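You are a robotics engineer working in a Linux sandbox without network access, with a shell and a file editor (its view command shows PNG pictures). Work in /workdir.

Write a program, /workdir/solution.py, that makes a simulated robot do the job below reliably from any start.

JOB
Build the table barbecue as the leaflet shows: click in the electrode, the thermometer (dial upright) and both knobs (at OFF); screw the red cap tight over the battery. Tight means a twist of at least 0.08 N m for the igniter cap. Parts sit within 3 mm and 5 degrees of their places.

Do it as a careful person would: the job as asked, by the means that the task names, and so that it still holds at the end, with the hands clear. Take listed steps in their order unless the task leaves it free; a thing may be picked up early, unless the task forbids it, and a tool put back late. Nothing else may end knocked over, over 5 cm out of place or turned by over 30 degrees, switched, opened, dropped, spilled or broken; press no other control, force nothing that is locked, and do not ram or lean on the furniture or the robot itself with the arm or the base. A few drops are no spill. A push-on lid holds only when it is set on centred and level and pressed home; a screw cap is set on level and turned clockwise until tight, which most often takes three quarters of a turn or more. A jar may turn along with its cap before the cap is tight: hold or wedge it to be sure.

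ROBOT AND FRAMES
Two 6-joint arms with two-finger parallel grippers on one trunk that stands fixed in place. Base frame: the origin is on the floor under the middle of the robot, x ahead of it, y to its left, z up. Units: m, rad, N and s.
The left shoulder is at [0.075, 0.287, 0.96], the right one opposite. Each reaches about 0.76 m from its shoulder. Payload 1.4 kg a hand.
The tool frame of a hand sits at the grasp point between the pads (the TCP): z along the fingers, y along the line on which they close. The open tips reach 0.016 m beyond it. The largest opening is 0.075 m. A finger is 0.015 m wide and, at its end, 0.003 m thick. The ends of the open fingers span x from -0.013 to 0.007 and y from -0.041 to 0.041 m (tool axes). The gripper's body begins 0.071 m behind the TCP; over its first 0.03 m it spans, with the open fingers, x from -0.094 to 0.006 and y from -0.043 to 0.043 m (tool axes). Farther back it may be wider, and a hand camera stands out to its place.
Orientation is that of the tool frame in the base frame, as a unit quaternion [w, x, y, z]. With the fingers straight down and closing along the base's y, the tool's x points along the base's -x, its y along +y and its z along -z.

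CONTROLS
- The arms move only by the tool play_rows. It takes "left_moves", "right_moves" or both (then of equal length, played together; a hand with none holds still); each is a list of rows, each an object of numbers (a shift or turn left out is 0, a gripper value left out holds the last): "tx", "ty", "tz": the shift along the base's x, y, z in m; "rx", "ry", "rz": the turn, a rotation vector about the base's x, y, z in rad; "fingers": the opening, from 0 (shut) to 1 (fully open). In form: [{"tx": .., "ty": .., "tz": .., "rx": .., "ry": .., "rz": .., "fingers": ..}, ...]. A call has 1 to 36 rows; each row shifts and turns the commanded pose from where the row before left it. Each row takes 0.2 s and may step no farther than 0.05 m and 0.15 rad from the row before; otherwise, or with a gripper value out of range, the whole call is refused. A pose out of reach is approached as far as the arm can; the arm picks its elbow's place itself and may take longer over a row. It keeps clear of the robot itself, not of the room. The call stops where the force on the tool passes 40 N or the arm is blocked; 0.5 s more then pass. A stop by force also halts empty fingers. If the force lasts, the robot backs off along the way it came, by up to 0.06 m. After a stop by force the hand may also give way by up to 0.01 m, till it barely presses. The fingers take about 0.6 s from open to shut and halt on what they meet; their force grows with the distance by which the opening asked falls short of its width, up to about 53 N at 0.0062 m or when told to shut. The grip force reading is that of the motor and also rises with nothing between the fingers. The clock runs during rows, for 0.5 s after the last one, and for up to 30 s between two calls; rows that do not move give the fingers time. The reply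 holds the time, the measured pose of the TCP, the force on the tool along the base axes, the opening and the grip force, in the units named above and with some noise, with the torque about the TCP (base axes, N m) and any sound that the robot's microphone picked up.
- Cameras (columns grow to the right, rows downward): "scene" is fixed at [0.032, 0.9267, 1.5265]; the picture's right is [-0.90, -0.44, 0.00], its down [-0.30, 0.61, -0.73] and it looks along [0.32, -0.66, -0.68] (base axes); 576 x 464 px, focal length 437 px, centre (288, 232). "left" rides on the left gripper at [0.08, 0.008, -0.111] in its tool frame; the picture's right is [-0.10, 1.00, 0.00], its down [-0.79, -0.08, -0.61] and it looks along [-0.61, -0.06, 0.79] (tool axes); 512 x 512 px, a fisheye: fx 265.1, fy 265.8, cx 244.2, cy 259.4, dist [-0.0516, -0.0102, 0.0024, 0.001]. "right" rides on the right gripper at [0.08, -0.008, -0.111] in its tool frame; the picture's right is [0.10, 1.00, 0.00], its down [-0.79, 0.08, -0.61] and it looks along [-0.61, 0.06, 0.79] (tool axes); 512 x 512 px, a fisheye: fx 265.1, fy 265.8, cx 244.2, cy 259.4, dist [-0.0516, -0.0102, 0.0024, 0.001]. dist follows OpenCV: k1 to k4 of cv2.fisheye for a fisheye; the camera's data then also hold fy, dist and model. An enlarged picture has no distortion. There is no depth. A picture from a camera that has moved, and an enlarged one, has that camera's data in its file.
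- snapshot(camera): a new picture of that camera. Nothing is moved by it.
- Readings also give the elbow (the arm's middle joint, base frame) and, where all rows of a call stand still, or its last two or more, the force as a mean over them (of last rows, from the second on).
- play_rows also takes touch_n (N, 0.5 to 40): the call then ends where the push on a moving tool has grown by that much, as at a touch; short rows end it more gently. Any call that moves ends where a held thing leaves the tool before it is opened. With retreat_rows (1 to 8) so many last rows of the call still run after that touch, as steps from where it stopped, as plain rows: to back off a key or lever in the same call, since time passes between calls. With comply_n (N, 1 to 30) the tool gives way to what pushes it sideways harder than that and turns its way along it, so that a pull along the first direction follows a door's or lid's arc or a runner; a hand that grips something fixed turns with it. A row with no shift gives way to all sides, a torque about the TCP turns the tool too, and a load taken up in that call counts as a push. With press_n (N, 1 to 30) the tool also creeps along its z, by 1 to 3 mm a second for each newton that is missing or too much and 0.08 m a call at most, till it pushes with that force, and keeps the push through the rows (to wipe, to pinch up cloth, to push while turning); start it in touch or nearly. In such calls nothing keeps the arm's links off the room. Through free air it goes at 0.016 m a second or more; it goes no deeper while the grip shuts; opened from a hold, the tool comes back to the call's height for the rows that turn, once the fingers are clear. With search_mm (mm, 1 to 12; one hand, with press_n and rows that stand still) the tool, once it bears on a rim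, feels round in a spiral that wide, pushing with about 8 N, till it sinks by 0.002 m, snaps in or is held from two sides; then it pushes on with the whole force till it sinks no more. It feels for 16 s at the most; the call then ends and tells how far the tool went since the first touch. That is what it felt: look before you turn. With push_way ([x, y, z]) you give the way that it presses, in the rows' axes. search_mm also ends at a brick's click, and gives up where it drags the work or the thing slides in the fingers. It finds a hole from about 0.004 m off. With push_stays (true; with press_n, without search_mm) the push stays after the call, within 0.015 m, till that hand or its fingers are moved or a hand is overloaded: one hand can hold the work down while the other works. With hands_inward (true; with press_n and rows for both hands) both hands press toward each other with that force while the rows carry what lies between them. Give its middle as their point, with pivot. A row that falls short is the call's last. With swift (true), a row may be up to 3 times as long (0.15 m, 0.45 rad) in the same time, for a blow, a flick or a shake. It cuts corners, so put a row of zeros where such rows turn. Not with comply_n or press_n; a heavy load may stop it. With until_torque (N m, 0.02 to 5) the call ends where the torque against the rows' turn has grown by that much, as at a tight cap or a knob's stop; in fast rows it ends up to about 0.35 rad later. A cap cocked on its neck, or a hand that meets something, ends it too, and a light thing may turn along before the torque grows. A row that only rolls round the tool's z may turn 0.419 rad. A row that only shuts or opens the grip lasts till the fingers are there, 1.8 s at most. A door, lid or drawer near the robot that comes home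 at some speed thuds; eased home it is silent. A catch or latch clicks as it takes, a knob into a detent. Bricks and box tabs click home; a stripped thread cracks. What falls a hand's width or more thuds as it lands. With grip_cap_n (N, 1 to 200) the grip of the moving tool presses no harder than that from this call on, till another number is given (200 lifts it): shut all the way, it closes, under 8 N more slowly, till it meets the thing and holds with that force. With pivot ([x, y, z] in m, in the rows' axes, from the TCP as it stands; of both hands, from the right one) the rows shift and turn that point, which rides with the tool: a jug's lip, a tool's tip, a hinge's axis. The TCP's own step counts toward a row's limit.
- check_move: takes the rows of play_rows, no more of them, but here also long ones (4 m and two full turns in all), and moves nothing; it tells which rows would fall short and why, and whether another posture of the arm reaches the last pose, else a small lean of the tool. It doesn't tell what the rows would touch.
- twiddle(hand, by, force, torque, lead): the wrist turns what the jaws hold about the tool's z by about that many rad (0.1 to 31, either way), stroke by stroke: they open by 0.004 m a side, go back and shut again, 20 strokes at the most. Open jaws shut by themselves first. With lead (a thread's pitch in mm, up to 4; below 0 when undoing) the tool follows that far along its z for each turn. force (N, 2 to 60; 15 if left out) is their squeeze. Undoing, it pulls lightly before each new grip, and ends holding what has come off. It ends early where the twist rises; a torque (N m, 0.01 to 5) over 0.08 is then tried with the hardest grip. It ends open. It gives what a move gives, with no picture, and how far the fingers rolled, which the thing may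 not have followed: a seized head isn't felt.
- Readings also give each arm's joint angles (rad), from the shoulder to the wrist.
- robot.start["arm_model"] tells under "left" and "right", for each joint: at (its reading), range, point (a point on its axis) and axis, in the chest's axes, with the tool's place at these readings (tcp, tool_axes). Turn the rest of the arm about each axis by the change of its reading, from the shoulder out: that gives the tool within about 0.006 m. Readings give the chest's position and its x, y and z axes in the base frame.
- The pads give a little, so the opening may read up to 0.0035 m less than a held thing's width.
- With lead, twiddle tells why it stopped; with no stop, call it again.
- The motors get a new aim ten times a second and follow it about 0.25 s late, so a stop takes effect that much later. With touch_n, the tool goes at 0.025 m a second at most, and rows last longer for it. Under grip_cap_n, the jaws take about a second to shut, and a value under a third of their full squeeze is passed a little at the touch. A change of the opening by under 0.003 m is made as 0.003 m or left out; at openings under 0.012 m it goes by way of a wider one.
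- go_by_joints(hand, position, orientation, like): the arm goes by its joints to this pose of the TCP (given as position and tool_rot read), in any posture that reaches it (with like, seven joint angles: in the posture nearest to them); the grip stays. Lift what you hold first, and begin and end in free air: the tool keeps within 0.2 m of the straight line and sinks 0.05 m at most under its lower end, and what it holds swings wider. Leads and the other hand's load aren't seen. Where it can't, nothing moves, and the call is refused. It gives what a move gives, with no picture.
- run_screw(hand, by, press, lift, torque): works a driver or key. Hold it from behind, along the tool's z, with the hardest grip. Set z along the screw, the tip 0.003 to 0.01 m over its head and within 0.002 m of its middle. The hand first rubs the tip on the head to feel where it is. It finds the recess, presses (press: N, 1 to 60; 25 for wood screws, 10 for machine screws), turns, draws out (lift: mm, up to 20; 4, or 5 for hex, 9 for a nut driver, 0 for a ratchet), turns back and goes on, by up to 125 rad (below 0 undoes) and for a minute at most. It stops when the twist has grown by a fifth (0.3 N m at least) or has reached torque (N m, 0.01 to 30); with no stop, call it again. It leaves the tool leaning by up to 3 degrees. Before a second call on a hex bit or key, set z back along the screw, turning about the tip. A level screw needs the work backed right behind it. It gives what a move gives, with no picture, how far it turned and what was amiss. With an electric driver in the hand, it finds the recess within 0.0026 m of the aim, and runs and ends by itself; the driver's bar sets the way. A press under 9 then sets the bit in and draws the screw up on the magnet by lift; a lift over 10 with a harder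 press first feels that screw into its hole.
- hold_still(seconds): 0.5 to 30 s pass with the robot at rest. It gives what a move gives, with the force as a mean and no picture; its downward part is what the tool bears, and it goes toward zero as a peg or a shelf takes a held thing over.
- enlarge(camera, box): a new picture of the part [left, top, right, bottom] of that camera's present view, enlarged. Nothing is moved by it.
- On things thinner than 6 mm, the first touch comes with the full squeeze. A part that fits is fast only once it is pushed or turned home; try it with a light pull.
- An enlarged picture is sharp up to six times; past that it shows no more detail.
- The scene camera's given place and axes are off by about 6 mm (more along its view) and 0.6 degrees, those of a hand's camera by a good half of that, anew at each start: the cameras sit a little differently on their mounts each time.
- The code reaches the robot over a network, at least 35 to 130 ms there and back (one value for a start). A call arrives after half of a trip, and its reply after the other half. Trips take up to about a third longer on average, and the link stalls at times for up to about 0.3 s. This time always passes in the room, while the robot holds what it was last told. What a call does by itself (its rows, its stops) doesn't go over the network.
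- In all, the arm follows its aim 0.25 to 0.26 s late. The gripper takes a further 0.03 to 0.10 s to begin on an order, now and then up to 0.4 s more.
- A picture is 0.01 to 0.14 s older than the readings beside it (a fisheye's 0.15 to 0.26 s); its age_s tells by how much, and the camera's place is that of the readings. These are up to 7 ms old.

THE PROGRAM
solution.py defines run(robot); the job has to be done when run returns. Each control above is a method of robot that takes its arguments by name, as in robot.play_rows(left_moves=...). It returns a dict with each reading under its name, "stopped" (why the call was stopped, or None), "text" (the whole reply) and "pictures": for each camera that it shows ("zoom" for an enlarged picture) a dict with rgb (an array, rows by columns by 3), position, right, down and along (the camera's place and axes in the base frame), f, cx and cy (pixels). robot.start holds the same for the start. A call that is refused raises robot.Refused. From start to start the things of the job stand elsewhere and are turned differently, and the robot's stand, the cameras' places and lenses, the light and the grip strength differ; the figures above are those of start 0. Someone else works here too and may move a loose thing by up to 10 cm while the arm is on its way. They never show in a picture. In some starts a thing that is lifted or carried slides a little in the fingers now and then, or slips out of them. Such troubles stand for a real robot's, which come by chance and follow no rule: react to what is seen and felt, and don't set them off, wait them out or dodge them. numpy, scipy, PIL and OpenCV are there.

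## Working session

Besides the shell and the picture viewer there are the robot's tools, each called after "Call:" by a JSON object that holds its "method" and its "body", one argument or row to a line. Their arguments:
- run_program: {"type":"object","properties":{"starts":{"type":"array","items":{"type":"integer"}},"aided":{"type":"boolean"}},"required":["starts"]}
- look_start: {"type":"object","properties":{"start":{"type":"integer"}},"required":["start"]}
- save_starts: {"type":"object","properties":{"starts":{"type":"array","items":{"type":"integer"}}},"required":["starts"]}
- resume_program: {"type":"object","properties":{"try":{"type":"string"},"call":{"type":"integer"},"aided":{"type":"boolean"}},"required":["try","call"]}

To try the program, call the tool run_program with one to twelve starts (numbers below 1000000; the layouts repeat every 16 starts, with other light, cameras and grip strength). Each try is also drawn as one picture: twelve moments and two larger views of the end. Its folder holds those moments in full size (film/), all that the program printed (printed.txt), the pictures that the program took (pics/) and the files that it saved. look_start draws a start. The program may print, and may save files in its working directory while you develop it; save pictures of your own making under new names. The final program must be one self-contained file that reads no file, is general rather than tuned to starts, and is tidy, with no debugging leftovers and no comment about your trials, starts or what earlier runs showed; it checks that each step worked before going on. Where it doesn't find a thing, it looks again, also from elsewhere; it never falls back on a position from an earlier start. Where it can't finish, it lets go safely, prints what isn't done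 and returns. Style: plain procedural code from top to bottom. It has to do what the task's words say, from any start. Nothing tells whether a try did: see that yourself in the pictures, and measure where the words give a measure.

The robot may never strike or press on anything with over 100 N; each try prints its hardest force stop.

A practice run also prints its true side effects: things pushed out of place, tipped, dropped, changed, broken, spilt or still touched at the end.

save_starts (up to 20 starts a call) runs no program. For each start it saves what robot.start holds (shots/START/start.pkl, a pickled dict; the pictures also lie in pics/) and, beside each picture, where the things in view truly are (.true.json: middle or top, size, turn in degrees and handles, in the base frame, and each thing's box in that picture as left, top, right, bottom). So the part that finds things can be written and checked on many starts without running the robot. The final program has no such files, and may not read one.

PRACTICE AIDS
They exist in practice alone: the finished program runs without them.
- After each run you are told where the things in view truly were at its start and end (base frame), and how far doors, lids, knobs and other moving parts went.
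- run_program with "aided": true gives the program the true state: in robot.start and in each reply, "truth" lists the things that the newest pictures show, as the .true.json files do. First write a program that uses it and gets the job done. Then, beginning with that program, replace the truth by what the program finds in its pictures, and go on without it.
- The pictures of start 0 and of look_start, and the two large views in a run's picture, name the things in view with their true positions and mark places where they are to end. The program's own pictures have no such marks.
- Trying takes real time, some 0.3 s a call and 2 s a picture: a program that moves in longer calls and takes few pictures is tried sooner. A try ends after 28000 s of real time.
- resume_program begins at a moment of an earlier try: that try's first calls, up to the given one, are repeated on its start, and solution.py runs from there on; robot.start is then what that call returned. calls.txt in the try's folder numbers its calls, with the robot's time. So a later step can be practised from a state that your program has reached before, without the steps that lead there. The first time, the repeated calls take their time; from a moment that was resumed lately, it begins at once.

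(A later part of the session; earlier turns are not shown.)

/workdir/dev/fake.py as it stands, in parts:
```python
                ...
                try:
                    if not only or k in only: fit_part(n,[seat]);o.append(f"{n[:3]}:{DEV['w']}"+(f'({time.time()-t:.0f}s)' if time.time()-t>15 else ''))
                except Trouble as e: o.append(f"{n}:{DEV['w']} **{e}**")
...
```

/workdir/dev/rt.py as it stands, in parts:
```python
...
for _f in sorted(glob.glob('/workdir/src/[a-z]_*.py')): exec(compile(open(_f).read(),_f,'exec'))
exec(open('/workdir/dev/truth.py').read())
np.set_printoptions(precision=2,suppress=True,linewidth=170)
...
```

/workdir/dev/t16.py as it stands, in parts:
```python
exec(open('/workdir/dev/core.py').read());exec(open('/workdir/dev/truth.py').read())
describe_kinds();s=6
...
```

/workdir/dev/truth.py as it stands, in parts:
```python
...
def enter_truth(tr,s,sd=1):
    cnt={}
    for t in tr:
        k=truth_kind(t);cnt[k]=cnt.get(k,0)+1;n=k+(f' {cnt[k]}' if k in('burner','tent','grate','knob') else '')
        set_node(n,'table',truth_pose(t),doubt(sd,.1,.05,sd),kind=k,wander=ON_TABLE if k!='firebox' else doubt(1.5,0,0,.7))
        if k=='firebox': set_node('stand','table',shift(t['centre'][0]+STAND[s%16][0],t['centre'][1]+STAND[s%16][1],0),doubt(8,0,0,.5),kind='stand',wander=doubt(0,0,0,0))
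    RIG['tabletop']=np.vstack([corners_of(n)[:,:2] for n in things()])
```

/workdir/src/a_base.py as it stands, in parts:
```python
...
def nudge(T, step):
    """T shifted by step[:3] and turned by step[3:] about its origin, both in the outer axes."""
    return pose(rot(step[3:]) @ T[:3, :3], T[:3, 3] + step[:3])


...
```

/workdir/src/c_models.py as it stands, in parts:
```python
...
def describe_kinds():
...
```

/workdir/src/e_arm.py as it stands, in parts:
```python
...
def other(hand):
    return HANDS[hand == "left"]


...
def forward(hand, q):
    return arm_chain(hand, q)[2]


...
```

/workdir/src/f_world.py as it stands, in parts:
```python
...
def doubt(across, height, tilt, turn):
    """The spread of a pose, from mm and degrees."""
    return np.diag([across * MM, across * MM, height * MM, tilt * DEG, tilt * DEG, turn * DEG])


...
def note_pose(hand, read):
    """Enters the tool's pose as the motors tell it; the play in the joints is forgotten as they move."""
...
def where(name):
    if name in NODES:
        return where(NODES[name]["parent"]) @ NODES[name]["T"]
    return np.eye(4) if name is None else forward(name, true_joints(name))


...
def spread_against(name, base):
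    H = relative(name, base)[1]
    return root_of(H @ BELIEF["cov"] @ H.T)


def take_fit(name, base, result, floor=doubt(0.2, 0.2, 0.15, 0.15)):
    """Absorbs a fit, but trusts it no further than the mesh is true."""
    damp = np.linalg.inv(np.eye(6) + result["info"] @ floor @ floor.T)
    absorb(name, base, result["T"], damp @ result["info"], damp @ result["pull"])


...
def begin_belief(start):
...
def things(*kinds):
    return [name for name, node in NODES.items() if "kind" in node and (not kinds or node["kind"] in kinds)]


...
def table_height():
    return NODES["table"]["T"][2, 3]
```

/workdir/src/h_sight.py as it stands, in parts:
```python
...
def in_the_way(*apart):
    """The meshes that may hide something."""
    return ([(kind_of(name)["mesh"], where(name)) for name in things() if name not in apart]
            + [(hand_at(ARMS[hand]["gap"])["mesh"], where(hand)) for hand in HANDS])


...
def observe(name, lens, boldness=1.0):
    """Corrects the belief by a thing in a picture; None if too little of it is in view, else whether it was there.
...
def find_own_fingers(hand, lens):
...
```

Call:
{"method": "run_program", "body": {
  "starts": [16,17,18,19,20,21,22,24,25,28,29,30],
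  "aided": true
}}

```text
start 16: the program ran to its end; ended at 41 s after 26 calls; force stops 0; side effects: none; picture: runs/019_start16/film.png
truly, at the start (base frame, m): barbecue firebox middle [0.48, 0.206, 0.799], turned -94.0 degrees; foil grease cup middle [0.301, 0.087, 0.751], turned 5.0 degrees; burner tube middle [0.53, -0.197, 0.751], turned -92.0 degrees; burner tube middle [0.567, -0.254, 0.751], turned 107.0 degrees; flame tent middle [0.5, 0.009, 0.751], turned -85.0 degrees; flame tent middle [0.536, -0.068, 0.751], turned -87.0 degrees; flame tent middle [0.54, -0.139, 0.751], turned -90.0 degrees; half grate middle [0.363, 0.603, 0.747], turned -91.0 degrees; half grate middle [0.363, 0.453, 0.747], turned -90.0 degrees; igniter battery middle [0.724, -0.151, 0.765], turned -59.0 degrees; barbecue hood middle [0.61, 0.551, 0.793], turned -173.0 degrees; spark electrode middle [0.283, -0.042, 0.746], turned 0.0 degrees; burner knob middle [0.296, -0.149, 0.752], turned 119.0 degrees; burner knob middle [0.34, -0.254, 0.752], turned -6.0 degrees; igniter cap middle [0.275, -0.263, 0.752], turned 27.0 degrees; hood thermometer middle [0.361, -0.165, 0.76], turned -97.0 degrees
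truly, at the end (base frame, m): barbecue firebox middle [0.48, 0.206, 0.799], turned -94.0 degrees; foil grease cup middle [0.301, 0.087, 0.751], turned 5.0 degrees; burner tube middle [0.53, -0.197, 0.751], turned -92.0 degrees; burner tube middle [0.567, -0.254, 0.751], turned 107.0 degrees; flame tent middle [0.5, 0.009, 0.751], turned -85.0 degrees; flame tent middle [0.536, -0.068, 0.751], turned -87.0 degrees; flame tent middle [0.54, -0.139, 0.751], turned -90.0 degrees; half grate middle [0.363, 0.603, 0.747], turned -91.0 degrees; half grate middle [0.363, 0.453, 0.747], turned -90.0 degrees; igniter battery middle [0.724, -0.151, 0.765], turned -59.0 degrees; barbecue hood middle [0.61, 0.551, 0.793], turned -173.0 degrees; spark electrode middle [0.283, -0.042, 0.746], turned 0.0 degrees; burner knob middle [0.296, -0.149, 0.752], turned 119.0 degrees; igniter cap middle [0.275, -0.263, 0.752], turned 27.0 degrees; hood thermometer middle [0.361, -0.165, 0.76], turned -97.0 degrees; parts block middle [0.408, -0.202, 0.754], turned -98.0 degrees

start 17: the program ran to its end; ended at 40 s after 24 calls; force stops 0; side effects: none; picture: runs/019_start17/film.png
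truly, at the start (base frame, m): barbecue firebox middle [0.518, 0.252, 0.799], turned -90.0 degrees; foil grease cup middle [0.35, 0.306, 0.751], turned -2.0 degrees; burner tube middle [0.662, -0.166, 0.751], turned -89.0 degrees; burner tube middle [0.608, -0.218, 0.751], turned -92.0 degrees; flame tent middle [0.605, 0.061, 0.751], turned -90.0 degrees; flame tent middle [0.59, -0.013, 0.751], turned -90.0 degrees; flame tent middle [0.681, -0.086, 0.751], turned -98.0 degrees; half grate middle [0.389, 0.636, 0.747], turned 86.0 degrees; half grate middle [0.402, 0.477, 0.747], turned -93.0 degrees; igniter battery middle [0.361, 0.118, 0.765], turned 11.0 degrees; barbecue hood middle [0.67, 0.606, 0.793], turned -165.0 degrees; spark electrode middle [0.49, 0.082, 0.746], turned 27.0 degrees; burner knob middle [0.4, 0.067, 0.752], turned -44.0 degrees; burner knob middle [0.334, 0.051, 0.752], turned 163.0 degrees; igniter cap middle [0.38, -0.214, 0.752], turned 77.0 degrees; hood thermometer middle [0.439, 0.018, 0.758], turned -106.0 degrees
truly, at the end (base frame, m): barbecue firebox middle [0.518, 0.252, 0.799], turned -90.0 degrees; foil grease cup middle [0.35, 0.306, 0.751], turned -2.0 degrees; burner tube middle [0.662, -0.166, 0.751], turned -89.0 degrees; burner tube middle [0.608, -0.218, 0.751], turned -92.0 degrees; flame tent middle [0.605, 0.061, 0.751], turned -90.0 degrees; flame tent middle [0.59, -0.013, 0.751], turned -90.0 degrees; flame tent middle [0.681, -0.086, 0.751], turned -98.0 degrees; half grate middle [0.389, 0.636, 0.747], turned 86.0 degrees; half grate middle [0.402, 0.477, 0.747], turned -93.0 degrees; igniter battery middle [0.361, 0.118, 0.765], turned 11.0 degrees; barbecue hood middle [0.67, 0.606, 0.793], turned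 -165.0 degrees; spark electrode middle [0.49, 0.082, 0.746], turned 27.0 degrees; burner knob middle [0.4, 0.067, 0.752], turned -44.0 degrees; burner knob middle [0.334, 0.051, 0.752], turned 163.0 degrees; igniter cap middle [0.38, -0.214, 0.752], turned 77.0 degrees; hood thermometer middle [0.439, 0.018, 0.758], turned -106.0 degrees

start 18: the program ran to its end; ended at 39 s after 24 calls; force stops 0; side effects: none; picture: runs/019_start18/film.png
truly, at the start (base frame, m): barbecue firebox middle [0.506, 0.25, 0.799], turned -89.0 degrees; foil grease cup middle [0.368, 0.037, 0.751], turned -109.0 degrees; burner tube middle [0.564, -0.103, 0.751], turned -78.0 degrees; burner tube middle [0.664, -0.204, 0.751], turned 100.0 degrees; flame tent middle [0.588, 0.062, 0.751], turned -97.0 degrees; flame tent middle [0.562, -0.021, 0.751], turned -90.0 degrees; flame tent middle [0.749, -0.113, 0.751], turned -100.0 degrees; half grate middle [0.401, 0.635, 0.747], turned -86.0 degrees; half grate middle [0.405, 0.482, 0.747], turned -90.0 degrees; igniter battery middle [0.309, -0.209, 0.765], turned -51.0 degrees; barbecue hood middle [0.595, 0.563, 0.793], turned -90.0 degrees; spark electrode middle [0.472, 0.079, 0.746], turned 39.0 degrees; burner knob middle [0.36, -0.089, 0.752], turned 151.0 degrees; burner knob middle [0.367, -0.208, 0.752], turned -19.0 degrees; igniter cap middle [0.326, -0.154, 0.752], turned -179.0 degrees; hood thermometer middle [0.433, -0.032, 0.758], turned -31.0 degrees
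truly, at the end (base frame, m): barbecue firebox middle [0.506, 0.25, 0.799], turned -89.0 degrees; foil grease cup middle [0.368, 0.037, 0.751], turned -109.0 degrees; burner tube middle [0.564, -0.103, 0.751], turned -78.0 degrees; burner tube middle [0.664, -0.204, 0.751], turned 100.0 degrees; flame tent middle [0.588, 0.062, 0.751], turned -97.0 degrees; flame tent middle [0.562, -0.021, 0.751], turned -90.0 degrees; flame tent middle [0.749, -0.113, 0.751], turned -100.0 degrees; half grate middle [0.401, 0.635, 0.747], turned -86.0 degrees; half grate middle [0.405, 0.482, 0.747], turned -90.0 degrees; igniter battery middle [0.309, -0.209, 0.765], turned -51.0 degrees; barbecue hood middle [0.595, 0.563, 0.793], turned -90.0 degrees; spark electrode middle [0.472, 0.079, 0.746], turned 39.0 degrees; burner knob middle [0.36, -0.089, 0.752], turned 151.0 degrees; burner knob middle [0.367, -0.208, 0.752], turned -19.0 degrees; igniter cap middle [0.326, -0.154, 0.752], turned -179.0 degrees; hood thermometer middle [0.433, -0.032, 0.758], turned -31.0 degrees
truly, parts that move: wall cupboard light button slides from 0 (shut) to 2 (open) mm: -0 at the start, -0 to -0 on the way, -0 at the end

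start 19: the program ran to its end; ended at 41 s after 25 calls; force stops 0; side effects: none; picture: runs/019_start19/film.png
truly, at the start (base frame, m): barbecue firebox middle [0.529, 0.202, 0.799], turned -89.0 degrees; foil grease cup middle [0.343, 0.078, 0.751], turned 11.0 degrees; burner tube middle [0.441, -0.034, 0.751], turned -2.0 degrees; burner tube middle [0.67, -0.231, 0.751], turned 73.0 degrees; flame tent middle [0.606, 0.016, 0.751], turned -88.0 degrees; flame tent middle [0.607, -0.059, 0.751], turned -85.0 degrees; flame tent middle [0.616, -0.144, 0.751], turned -82.0 degrees; half grate middle [0.432, 0.599, 0.747], turned -174.0 degrees; half grate middle [0.387, 0.426, 0.747], turned -90.0 degrees; igniter battery middle [0.375, -0.003, 0.765], turned -64.0 degrees; barbecue hood middle [0.666, 0.551, 0.793], turned -178.0 degrees; spark electrode middle [0.498, 0.028, 0.746], turned -156.0 degrees; burner knob middle [0.363, -0.129, 0.752], turned -72.0 degrees; burner knob middle [0.376, -0.227, 0.752], turned 101.0 degrees; igniter cap middle [0.546, -0.21, 0.752], turned 86.0 degrees; hood thermometer middle [0.428, -0.147, 0.763], turned 93.0 degrees
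truly, at the end (base frame, m): barbecue firebox middle [0.529, 0.202, 0.799], turned -89.0 degrees; foil grease cup middle [0.343, 0.078, 0.751], turned 11.0 degrees; burner tube middle [0.441, -0.034, 0.751], turned -2.0 degrees; burner tube middle [0.67, -0.231, 0.751], turned 73.0 degrees; flame tent middle [0.606, 0.016, 0.751], turned -88.0 degrees; flame tent middle [0.607, -0.059, 0.751], turned -85.0 degrees; flame tent middle [0.616, -0.144, 0.751], turned -82.0 degrees; half grate middle [0.432, 0.599, 0.747], turned -174.0 degrees; half grate middle [0.387, 0.426, 0.747], turned -90.0 degrees; igniter battery middle [0.375, -0.003, 0.765], turned -64.0 degrees; barbecue hood middle [0.666, 0.551, 0.793], turned -178.0 degrees; spark electrode middle [0.498, 0.028, 0.746], turned -156.0 degrees; burner knob middle [0.363, -0.129, 0.752], turned -72.0 degrees; burner knob middle [0.376, -0.227, 0.752], turned 101.0 degrees; igniter cap middle [0.546, -0.21, 0.752], turned 86.0 degrees; hood thermometer middle [0.428, -0.147, 0.763], turned 93.0 degrees

start 20: the program ran to its end; ended at 39 s after 24 calls; force stops 0; side effects: none; picture: runs/019_start20/film.png
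truly, at the start (base frame, m): barbecue firebox middle [0.51, 0.221, 0.799], turned 3.0 degrees; foil grease cup middle [0.358, 0.039, 0.751], turned -85.0 degrees; burner tube middle [0.574, -0.21, 0.751], turned -92.0 degrees; burner tube middle [0.64, -0.262, 0.751], turned 94.0 degrees; flame tent middle [0.564, 0.039, 0.751], turned -100.0 degrees; flame tent middle [0.613, -0.061, 0.751], turned -99.0 degrees; flame tent middle [0.603, -0.144, 0.751], turned -86.0 degrees; half grate middle [0.401, 0.6, 0.747], turned -91.0 degrees; half grate middle [0.394, 0.43, 0.747], turned -92.0 degrees; igniter battery middle [0.376, -0.08, 0.765], turned -99.0 degrees; barbecue hood middle [0.595, 0.513, 0.793], turned -90.0 degrees; spark electrode middle [0.388, -0.037, 0.746], turned -65.0 degrees; burner knob middle [0.32, -0.076, 0.752], turned -126.0 degrees; burner knob middle [0.362, -0.171, 0.752], turned -132.0 degrees; igniter cap middle [0.381, -0.251, 0.752], turned 160.0 degrees; hood thermometer middle [0.46, -0.148, 0.764], turned -92.0 degrees
truly, at the end (base frame, m): barbecue firebox middle [0.51, 0.221, 0.799], turned 3.0 degrees; foil grease cup middle [0.358, 0.039, 0.751], turned -85.0 degrees; burner tube middle [0.574, -0.21, 0.751], turned -92.0 degrees; burner tube middle [0.64, -0.262, 0.751], turned 94.0 degrees; flame tent middle [0.564, 0.039, 0.751], turned -100.0 degrees; flame tent middle [0.613, -0.061, 0.751], turned -99.0 degrees; flame tent middle [0.603, -0.144, 0.751], turned -86.0 degrees; half grate middle [0.401, 0.6, 0.747], turned -91.0 degrees; half grate middle [0.394, 0.43, 0.747], turned -92.0 degrees; igniter battery middle [0.376, -0.08, 0.765], turned -99.0 degrees; barbecue hood middle [0.595, 0.513, 0.793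], turned -90.0 degrees; spark electrode middle [0.388, -0.037, 0.746], turned -65.0 degrees; burner knob middle [0.32, -0.076, 0.752], turned -126.0 degrees; burner knob middle [0.362, -0.171, 0.752], turned -132.0 degrees; igniter cap middle [0.381, -0.251, 0.752], turned 160.0 degrees; hood thermometer middle [0.46, -0.148, 0.764], turned -92.0 degrees

start 21: the program ran to its end; ended at 40 s after 24 calls; force stops 0; side effects: none; picture: runs/019_start21/film.png
truly, at the start (base frame, m): barbecue firebox middle [0.493, 0.094, 0.799], turned -88.0 degrees; foil grease cup middle [0.301, 0.067, 0.751], turned 155.0 degrees; burner tube middle [0.566, -0.318, 0.751], turned -98.0 degrees; burner tube middle [0.645, -0.372, 0.751], turned -91.0 degrees; flame tent middle [0.54, -0.087, 0.751], turned -90.0 degrees; flame tent middle [0.548, -0.172, 0.751], turned -89.0 degrees; flame tent middle [0.556, -0.246, 0.751], turned -95.0 degrees; half grate middle [0.342, 0.495, 0.747], turned -88.0 degrees; half grate middle [0.345, 0.321, 0.747], turned -92.0 degrees; igniter battery middle [0.434, -0.345, 0.765], turned 37.0 degrees; barbecue hood middle [0.542, 0.394, 0.793], turned -89.0 degrees; spark electrode middle [0.442, -0.155, 0.746], turned -27.0 degrees; burner knob middle [0.29, -0.109, 0.752], turned -105.0 degrees; burner knob middle [0.357, -0.144, 0.752], turned 24.0 degrees; igniter cap middle [0.284, -0.045, 0.752], turned 129.0 degrees; hood thermometer middle [0.399, -0.237, 0.764], turned -90.0 degrees
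truly, at the end (base frame, m): barbecue firebox middle [0.493, 0.094, 0.799], turned -88.0 degrees; foil grease cup middle [0.301, 0.067, 0.751], turned 155.0 degrees; burner tube middle [0.566, -0.318, 0.751], turned -98.0 degrees; burner tube middle [0.645, -0.372, 0.751], turned -91.0 degrees; flame tent middle [0.54, -0.087, 0.751], turned -90.0 degrees; flame tent middle [0.548, -0.172, 0.751], turned -89.0 degrees; flame tent middle [0.556, -0.246, 0.751], turned -95.0 degrees; half grate middle [0.342, 0.495, 0.747], turned -88.0 degrees; half grate middle [0.345, 0.321, 0.747], turned -92.0 degrees; igniter battery middle [0.434, -0.345, 0.765], turned 37.0 degrees; barbecue hood middle [0.542, 0.394, 0.793], turned -89.0 degrees; spark electrode middle [0.442, -0.155, 0.746], turned -27.0 degrees; burner knob middle [0.29, -0.109, 0.752], turned -105.0 degrees; burner knob middle [0.357, -0.144, 0.752], turned 24.0 degrees; igniter cap middle [0.284, -0.045, 0.752], turned 129.0 degrees; hood thermometer middle [0.399, -0.237, 0.764], turned -90.0 degrees

start 22: the program ran to its end; ended at 46 s after 27 calls; force stops 0; side effects: none; picture: runs/019_start22/film.png
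truly, at the start (base frame, m): barbecue firebox middle [0.408, 0.254, 0.799], turned -93.0 degrees; foil grease cup middle [0.275, 0.046, 0.751], turned -91.0 degrees; burner tube middle [0.502, -0.158, 0.751], turned -83.0 degrees; burner tube middle [0.477, -0.216, 0.751], turned 89.0 degrees; flame tent middle [0.424, 0.065, 0.751], turned -93.0 degrees; flame tent middle [0.49, -0.011, 0.751], turned -89.0 degrees; flame tent middle [0.419, -0.092, 0.751], turned -84.0 degrees; half grate middle [0.258, 0.632, 0.747], turned -90.0 degrees; half grate middle [0.253, 0.483, 0.747], turned -90.0 degrees; igniter battery middle [0.244, -0.126, 0.765], turned 52.0 degrees; barbecue hood middle [0.445, 0.563, 0.793], turned -90.0 degrees; spark electrode middle [0.298, -0.041, 0.755], turned -88.0 degrees; burner knob middle [0.229, -0.045, 0.752], turned -112.0 degrees; burner knob middle [0.192, -0.163, 0.752], turned -11.0 degrees; igniter cap middle [0.186, -0.22, 0.752], turned 52.0 degrees; hood thermometer middle [0.304, -0.204, 0.752], turned -159.0 degrees
truly, at the end (base frame, m): barbecue firebox middle [0.408, 0.254, 0.799], turned -93.0 degrees; foil grease cup middle [0.275, 0.046, 0.751], turned -91.0 degrees; burner tube middle [0.502, -0.158, 0.751], turned -83.0 degrees; burner tube middle [0.477, -0.216, 0.751], turned 89.0 degrees; flame tent middle [0.424, 0.065, 0.751], turned -93.0 degrees; flame tent middle [0.49, -0.011, 0.751], turned -89.0 degrees; flame tent middle [0.419, -0.092, 0.751], turned -84.0 degrees; half grate middle [0.258, 0.632, 0.747], turned -90.0 degrees; half grate middle [0.253, 0.483, 0.747], turned -90.0 degrees; igniter battery middle [0.244, -0.126, 0.765], turned 52.0 degrees; barbecue hood middle [0.445, 0.563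, 0.793], turned -90.0 degrees; spark electrode middle [0.298, -0.041, 0.755], turned -88.0 degrees; burner knob middle [0.229, -0.045, 0.752], turned -112.0 degrees; burner knob middle [0.192, -0.163, 0.752], turned -11.0 degrees; igniter cap middle [0.186, -0.22, 0.752], turned 52.0 degrees; hood thermometer middle [0.304, -0.204, 0.752], turned -159.0 degrees

start 24: the program ran to its end; ended at 35 s after 22 calls; force stops 0; side effects: none; picture: runs/019_start24/film.png
truly, at the start (base frame, m): barbecue firebox middle [0.533, 0.201, 0.799], turned -89.0 degrees; foil grease cup middle [0.347, 0.032, 0.751], turned -164.0 degrees; burner tube middle [0.609, -0.217, 0.751], turned -95.0 degrees; burner tube middle [0.597, -0.268, 0.751], turned 87.0 degrees; flame tent middle [0.537, 0.006, 0.751], turned -88.0 degrees; flame tent middle [0.617, -0.071, 0.751], turned -91.0 degrees; flame tent middle [0.583, -0.144, 0.751], turned -86.0 degrees; half grate middle [0.395, 0.583, 0.747], turned -82.0 degrees; half grate middle [0.403, 0.433, 0.747], turned -90.0 degrees; igniter battery middle [0.305, -0.068, 0.765], turned 40.0 degrees; barbecue hood middle [0.595, 0.513, 0.793], turned -90.0 degrees; spark electrode middle [0.47, -0.047, 0.755], turned -107.0 degrees; burner knob middle [0.382, -0.068, 0.752], turned 76.0 degrees; burner knob middle [0.37, -0.155, 0.752], turned -133.0 degrees; igniter cap middle [0.35, -0.245, 0.752], turned 18.0 degrees; hood thermometer middle [0.48, -0.239, 0.763], turned 32.0 degrees
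truly, at the end (base frame, m): barbecue firebox middle [0.533, 0.201, 0.799], turned -89.0 degrees; foil grease cup middle [0.347, 0.032, 0.751], turned -164.0 degrees; burner tube middle [0.609, -0.217, 0.751], turned -95.0 degrees; burner tube middle [0.597, -0.268, 0.751], turned 87.0 degrees; flame tent middle [0.537, 0.006, 0.751], turned -88.0 degrees; flame tent middle [0.617, -0.071, 0.751], turned -91.0 degrees; flame tent middle [0.583, -0.144, 0.751], turned -86.0 degrees; half grate middle [0.395, 0.583, 0.747], turned -82.0 degrees; half grate middle [0.403, 0.433, 0.747], turned -90.0 degrees; igniter battery middle [0.305, -0.068, 0.765], turned 40.0 degrees; barbecue hood middle [0.595, 0.513, 0.793], turned -90.0 degrees; spark electrode middle [0.47, -0.047, 0.755], turned -107.0 degrees; burner knob middle [0.382, -0.068, 0.752], turned 76.0 degrees; burner knob middle [0.37, -0.155, 0.752], turned -133.0 degrees; igniter cap middle [0.35, -0.245, 0.752], turned 18.0 degrees; hood thermometer middle [0.48, -0.239, 0.763], turned 32.0 degrees

start 25: the program ran to its end; ended at 48 s after 28 calls; force stops 0; side effects: none; picture: runs/019_start25/film.png
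truly, at the start (base frame, m): barbecue firebox middle [0.429, 0.211, 0.799], turned -93.0 degrees; foil grease cup middle [0.335, 0.003, 0.751], turned -65.0 degrees; burner tube middle [0.588, -0.199, 0.751], turned -89.0 degrees; burner tube middle [0.41, -0.27, 0.751], turned -100.0 degrees; flame tent middle [0.507, 0.019, 0.751], turned -95.0 degrees; flame tent middle [0.508, -0.053, 0.751], turned -90.0 degrees; flame tent middle [0.488, -0.13, 0.751], turned -95.0 degrees; half grate middle [0.294, 0.587, 0.747], turned -96.0 degrees; half grate middle [0.291, 0.436, 0.747], turned -90.0 degrees; igniter battery middle [0.237, -0.262, 0.765], turned 33.0 degrees; barbecue hood middle [0.495, 0.51, 0.793], turned -90.0 degrees; spark electrode middle [0.252, -0.129, 0.746], turned -166.0 degrees; burner knob middle [0.257, 0.102, 0.752], turned -102.0 degrees; burner knob middle [0.256, -0.187, 0.752], turned -7.0 degrees; igniter cap middle [0.48, -0.195, 0.752], turned -6.0 degrees; hood thermometer middle [0.366, -0.116, 0.764], turned -86.0 degrees
truly, at the end (base frame, m): barbecue firebox middle [0.429, 0.211, 0.799], turned -93.0 degrees; foil grease cup middle [0.335, 0.003, 0.751], turned -65.0 degrees; burner tube middle [0.588, -0.199, 0.751], turned -89.0 degrees; burner tube middle [0.41, -0.27, 0.751], turned -100.0 degrees; flame tent middle [0.507, 0.019, 0.751], turned -95.0 degrees; flame tent middle [0.508, -0.053, 0.751], turned -90.0 degrees; flame tent middle [0.488, -0.13, 0.751], turned -95.0 degrees; half grate middle [0.294, 0.587, 0.747], turned -96.0 degrees; half grate middle [0.291, 0.436, 0.747], turned -90.0 degrees; igniter battery middle [0.237, -0.262, 0.765], turned 33.0 degrees; barbecue hood middle [0.495, 0.51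, 0.793], turned -90.0 degrees; spark electrode middle [0.252, -0.129, 0.746], turned -166.0 degrees; burner knob middle [0.257, 0.102, 0.752], turned -102.0 degrees; burner knob middle [0.256, -0.187, 0.752], turned -7.0 degrees; igniter cap middle [0.48, -0.195, 0.752], turned -6.0 degrees; hood thermometer middle [0.366, -0.116, 0.764], turned -86.0 degrees

start 28: the program ran to its end; ended at 43 s after 26 calls; force stops 0; side effects: none; picture: runs/019_start28/film.png
truly, at the start (base frame, m): barbecue firebox middle [0.416, 0.261, 0.799], turned -95.0 degrees; foil grease cup middle [0.326, 0.051, 0.751], turned -98.0 degrees; burner tube middle [0.535, -0.154, 0.751], turned -97.0 degrees; burner tube middle [0.482, -0.213, 0.751], turned 86.0 degrees; flame tent middle [0.47, 0.067, 0.751], turned -86.0 degrees; flame tent middle [0.497, -0.021, 0.751], turned -88.0 degrees; flame tent middle [0.49, -0.089, 0.751], turned -90.0 degrees; half grate middle [0.286, 0.632, 0.747], turned -91.0 degrees; half grate middle [0.303, 0.483, 0.747], turned -90.0 degrees; igniter battery middle [0.689, -0.152, 0.765], turned 146.0 degrees; barbecue hood middle [0.495, 0.563, 0.793], turned -90.0 degrees; spark electrode middle [0.353, -0.019, 0.746], turned -79.0 degrees; burner knob middle [0.283, -0.062, 0.752], turned -57.0 degrees; burner knob middle [0.246, -0.144, 0.752], turned -138.0 degrees; igniter cap middle [0.253, 0.156, 0.752], turned 85.0 degrees; hood thermometer middle [0.338, -0.217, 0.758], turned -65.0 degrees
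truly, at the end (base frame, m): barbecue firebox middle [0.416, 0.261, 0.799], turned -95.0 degrees; foil grease cup middle [0.326, 0.051, 0.751], turned -98.0 degrees; burner tube middle [0.535, -0.154, 0.751], turned -97.0 degrees; burner tube middle [0.482, -0.213, 0.751], turned 86.0 degrees; flame tent middle [0.47, 0.067, 0.751], turned -86.0 degrees; flame tent middle [0.497, -0.021, 0.751], turned -88.0 degrees; flame tent middle [0.49, -0.089, 0.751], turned -90.0 degrees; half grate middle [0.286, 0.632, 0.747], turned -91.0 degrees; half grate middle [0.303, 0.483, 0.747], turned -90.0 degrees; igniter battery middle [0.689, -0.152, 0.765], turned 146.0 degrees; barbecue hood middle [0.495, 0.563, 0.793], turned -90.0 degrees; spark electrode middle [0.353, -0.019, 0.746], turned -79.0 degrees; burner knob middle [0.283, -0.062, 0.752], turned -57.0 degrees; burner knob middle [0.246, -0.144, 0.752], turned -138.0 degrees; parts block middle [0.35, -0.132, 0.754], turned -90.0 degrees

start 29: the program ran to its end; ended at 45 s after 26 calls; force stops 0; side effects: none; picture: runs/019_start29/film.png
truly, at the start (base frame, m): barbecue firebox middle [0.49, 0.167, 0.799], turned -90.0 degrees; foil grease cup middle [0.311, -0.108, 0.751], turned -37.0 degrees; burner tube middle [0.54, -0.252, 0.751], turned -90.0 degrees; burner tube middle [0.711, -0.311, 0.751], turned 110.0 degrees; flame tent middle [0.497, -0.035, 0.751], turned -95.0 degrees; flame tent middle [0.55, -0.112, 0.751], turned -94.0 degrees; flame tent middle [0.545, -0.194, 0.751], turned -91.0 degrees; half grate middle [0.356, 0.53, 0.747], turned -87.0 degrees; half grate middle [0.344, 0.384, 0.747], turned -91.0 degrees; igniter battery middle [0.439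, -0.165, 0.765], turned -115.0 degrees; barbecue hood middle [0.617, 0.5, 0.793], turned 178.0 degrees; spark electrode middle [0.43, -0.123, 0.746], turned -59.0 degrees; burner knob middle [0.326, 0.017, 0.752], turned 100.0 degrees; burner knob middle [0.296, -0.206, 0.752], turned 113.0 degrees; igniter cap middle [0.562, -0.311, 0.752], turned -108.0 degrees; hood thermometer middle [0.356, -0.236, 0.752], turned 59.0 degrees
truly, at the end (base frame, m): barbecue firebox middle [0.49, 0.167, 0.799], turned -90.0 degrees; foil grease cup middle [0.311, -0.108, 0.751], turned -37.0 degrees; burner tube middle [0.54, -0.252, 0.751], turned -90.0 degrees; burner tube middle [0.711, -0.311, 0.751], turned 110.0 degrees; flame tent middle [0.497, -0.035, 0.751], turned -95.0 degrees; flame tent middle [0.55, -0.112, 0.751], turned -94.0 degrees; flame tent middle [0.545, -0.194, 0.751], turned -91.0 degrees; half grate middle [0.356, 0.53, 0.747], turned -87.0 degrees; half grate middle [0.344, 0.384, 0.747], turned -91.0 degrees; igniter battery middle [0.439, -0.165, 0.765], turned -115.0 degrees; barbecue hood middle [0.617, 0.5, 0.793], turned 178.0 degrees; spark electrode middle [0.43, -0.123, 0.746], turned -59.0 degrees; burner knob middle [0.326, 0.017, 0.752], turned 100.0 degrees; burner knob middle [0.296, -0.206, 0.752], turned 113.0 degrees; igniter cap middle [0.562, -0.311, 0.752], turned -108.0 degrees; hood thermometer middle [0.356, -0.236, 0.752], turned 59.0 degrees

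start 30: the program ran to its end; ended at 39 s after 25 calls; force stops 0; side effects: none; picture: runs/019_start30/film.png
truly, at the start (base frame, m): barbecue firebox middle [0.479, 0.258, 0.799], turned -178.0 degrees; foil grease cup middle [0.343, 0.068, 0.751], turned -82.0 degrees; burner tube middle [0.531, -0.15, 0.751], turned -84.0 degrees; burner tube middle [0.554, -0.199, 0.751], turned 91.0 degrees; flame tent middle [0.519, 0.084, 0.751], turned -94.0 degrees; flame tent middle [0.564, 0.001, 0.751], turned -100.0 degrees; flame tent middle [0.565, -0.078, 0.751], turned -89.0 degrees; half grate middle [0.35, 0.635, 0.747], turned -96.0 degrees; half grate middle [0.354, 0.468, 0.747], turned -87.0 degrees; igniter battery middle [0.328, -0.196, 0.765], turned -67.0 degrees; barbecue hood middle [0.548, 0.562, 0.793], turned -88.0 degrees; spark electrode middle [0.455, 0.023, 0.746], turned -8.0 degrees; burner knob middle [0.289, -0.021, 0.752], turned 12.0 degrees; burner knob middle [0.331, -0.111, 0.752], turned -150.0 degrees; igniter cap middle [0.282, -0.179, 0.752], turned 103.0 degrees; hood thermometer middle [0.411, -0.129, 0.764], turned -84.0 degrees
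truly, at the end (base frame, m): barbecue firebox middle [0.479, 0.258, 0.799], turned -178.0 degrees; foil grease cup middle [0.343, 0.068, 0.751], turned -82.0 degrees; burner tube middle [0.531, -0.15, 0.751], turned -84.0 degrees; burner tube middle [0.554, -0.199, 0.751], turned 91.0 degrees; flame tent middle [0.519, 0.084, 0.751], turned -94.0 degrees; flame tent middle [0.564, 0.001, 0.751], turned -100.0 degrees; flame tent middle [0.565, -0.078, 0.751], turned -89.0 degrees; half grate middle [0.35, 0.635, 0.747], turned -96.0 degrees; half grate middle [0.354, 0.468, 0.747], turned -87.0 degrees; igniter battery middle [0.328, -0.196, 0.765], turned -67.0 degrees; barbecue hood middle [0.548, 0.562, 0.793], turned -88.0 degrees; spark electrode middle [0.455, 0.023, 0.746], turned -8.0 degrees; burner knob middle [0.289, -0.021, 0.752], turned 12.0 degrees; burner knob middle [0.331, -0.111, 0.752], turned -150.0 degrees; igniter cap middle [0.282, -0.179, 0.752], turned 103.0 degrees; hood thermometer middle [0.411, -0.129, 0.764], turned -84.0 degrees
```

```bash
cd /workdir
cat > dev/cal.py <<'E'
exec(open('/workdir/dev/core.py').read());exec(open('/workdir/dev/truth.py').read())
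describe_kinds()
def replay(l):
    h=l['hand'];ARMS[h]['gap']=l['gap'];note_pose(h,forward(h,l['q']));note_pose(other(h),forward(other(h),l['other']))
for S in map(int,sys.argv[1:]):
    D=pickle.load(open(f'runs/019_start{S}/survey.pkl','rb'));begin_belief(D['start'])
    tr={}
    for t in D['truth']:
        if t['name'].split()[-1] in 'firebox cup tube tent grate battery hood electrode knob cap thermometer block'.split(): tr[t['name'],tuple(np.round(t['centre'],2))]=t
    enter_truth(tr.values(),S,.7);o=[]
    for n in things(): NODES[n]['wander']=doubt(0,0,0,0)
    for h in HANDS: find_own_fingers(h,dict(ARMS[h]['lens'],hand=h))
    rng=np.random.default_rng(0)
    for i,l in enumerate(D['pics']):
        replay(l);cam=l['hand']+' camera'
        if i in(0,5):
            sp=spread_against('firebox',cam);t=time.time()
            R=[fit([(l,where(cam))],KINDS['firebox']['mesh'],nudge(where('firebox'),sp@rng.standard_normal(6)*(k>0)),sp*.7,in_the_way('firebox'),5) for k in range(10)]
            R.sort(key=lambda r:-r['score']);o.append(str(np.round([r['score'] for r in R],2))+f'{time.time()-t:.0f}s')
            take_fit('firebox',cam,R[0])
        for k in('firebox','cap','cup','hood','rack','knob','tent','burner','grate','stand'):
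            for n in things(k): observe(n,l)
        find_own_fingers(l['hand'],l)
    out=[]
    for l in D['pics']:
        replay(l);cam=l['hand']+' camera'
        for k in('firebox','cap','cup','hood','rack','knob','tent','burner','grate'):
            for n in things(k): observe(n,l)
        l.pop('tones',None);out.append(dict(lens=l,C=where(cam),hands=[(ARMS[h]['gap'],where(h)) for h in HANDS]))
    pickle.dump(dict(views=out,things={n:(NODES[n]['kind'],where(n)) for n in things()},table=table_height(),start=D['start']),open(f'dev/cal{S}.pkl','wb'))
    print(S,len(things()),*o,*[np.round(ARMS[h]['errors'][:6]/DEG,1) for h in HANDS],flush=True)
E
(python dev/cal.py 16 17 18 19 20 21 > /tmp/a.txt 2>&1 & python dev/cal.py 22 24 25 28 29 30 > /tmp/b.txt 2>&1; wait; cat /tmp/a.txt /tmp/b.txt | sed 's/0\././g; s/  */ /g')
```

```text
16 17 [.63 .62 .62 .61 .6 .6 .55 .34 .34 .31]1s [.44 .43 .4 .35 .31 .3 .28 .26 .25 .23]1s [ .5 1.2 -.4 -. 1.3 -1.6] [ 1.2 -6. 7.1 -8.1 -.9 5.5]
17 17 [.64 .64 .64 .64 .63 .63 .63 .6 .32 .25]1s [.57 .57 .57 .57 .57 .57 .57 .57 .26 .24]1s [-. 2.2 -.4 1. .9 1.9] [-.5 .9 1.3 -1.4 -1.4 -3.4]
18 18 [.67 .66 .66 .66 .66 .66 .66 .65 .65 .64]1s [.6 .6 .44 .41 .27 .27 .26 .26 .24 .24]1s [-1.2 .3 -.4 .3 -2.4 -.2] [-.9 -3.2 4.1 -3.2 -2.6 5.8]
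19 17 [.69 .69 .69 .69 .69 .69 .68 .68 .68 .68]1s [.63 .62 .61 .52 .51 .49 .49 .48 .46 .45]1s [ 1. -3. 2.7 -3.1 1.7 -.9] [ 2. -8.9 9. -9.7 2.1 -.7]
20 17 [.63 .63 .63 .63 .63 .63 .62 .62 .35 .31]1s [.7 .7 .69 .69 .51 .43 .35 .35 .34 .33]1s [ .4 .7 .5 -.6 2.1 1.8] [ .9 -2.4 4.2 -5.2 .5 -6. ]
21 17 [.62 .61 .61 .61 .61 .6 .6 .6 .6 .6 ]1s [.66 .65 .65 .65 .65 .65 .65 .65 .65 .25]1s [ .1 -.4 .5 -.4 1.1 3.6] [ . .8 -.7 .6 -.3 -4.4]
22 17 [.59 .59 .59 .59 .59 .58 .58 .57 .57 .31]1s [.59 .59 .58 .58 .58 .57 .31 .3 .3 .28]1s [ .7 2.6 -2.5 2.3 1.6 -1.5] [ 1.2 -3.4 3.3 -4.8 -.2 3.5]
24 17 [.66 .66 .66 .66 .66 .66 .66 .66 .66 .66]1s [.66 .66 .66 .43 .4 .34 .31 .26 .25 .22]1s [-.2 -.1 .8 -.7 . 1.3] [-.7 3.2 -2.7 3.1 .7 3.6]
25 17 [.57 .57 .57 .57 .57 .57 .57 .56 .35 .32]1s [.61 .61 .61 .61 .61 .6 .6 .6 .51 .47]1s [-.6 .5 -.7 1.1 -.5 2.3] [ .8 -1.3 .8 -1.7 .3 -2.8]
28 17 [.61 .61 .6 .6 .59 .59 .59 .59 .59 .29]1s [.63 .63 .63 .62 .62 .62 .62 .53 .52 .52]1s [ .8 -.3 -1.5 1.1 2. .1] [ 2. -2.3 -.4 -2.1 1.9 -1. ]
29 17 [.65 .65 .65 .64 .64 .64 .64 .64 .63 .25]1s [.62 .62 .62 .62 .62 .62 .61 .61 .61 .61]1s [-.7 -1.9 2.7 -2.4 -.6 4.9] [ .5 -1.3 1.2 -1.8 1.1 -.7]
30 17 [.63 .62 .62 .62 .62 .62 .62 .62 .62 .62]1s [.68 .68 .68 .68 .67 .67 .66 .59 .53 .31]1s [-.8 .1 .1 .3 -1.4 1. ] [ .9 -2.3 2.7 -2.9 2. 3.5]
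```

```bash
cd /workdir; ls; wc -l src/*.py dev/*.py
```

```text
dev
mont.py
pics
runs
shots
solution.py
src
start0
v
   108 src/a_base.py
   109 src/b_mesh.py
   220 src/c_models.py
   199 src/d_fit.py
    68 src/e_arm.py
   216 src/f_world.py
   188 src/g_motion.py
    82 src/h_sight.py
   137 src/j_plan.py
   207 src/k_handle.py
    25 dev/ba0.py
    31 dev/cal.py
    64 dev/core.py
    40 dev/fake.py
    70 dev/k0.py
   105 dev/models.py
   101 dev/rt.py
     8 dev/show.py
    12 dev/t1.py
    23 dev/t10.py
     7 dev/t11.py
    20 dev/t12.py
    27 dev/t13.py
     5 dev/t14.py
    13 dev/t15.py
     5 dev/t16.py
     8 dev/t17.py
    18 dev/t2.py
    24 dev/t3.py
    33 dev/t4.py
     3 dev/t5.py
    34 dev/t6.py
    26 dev/t7.py
    22 dev/t8.py
    17 dev/t9.py
    20 dev/truth.py
    18 dev/xs.py
    20 dev/xs2.py
  2333 total
```

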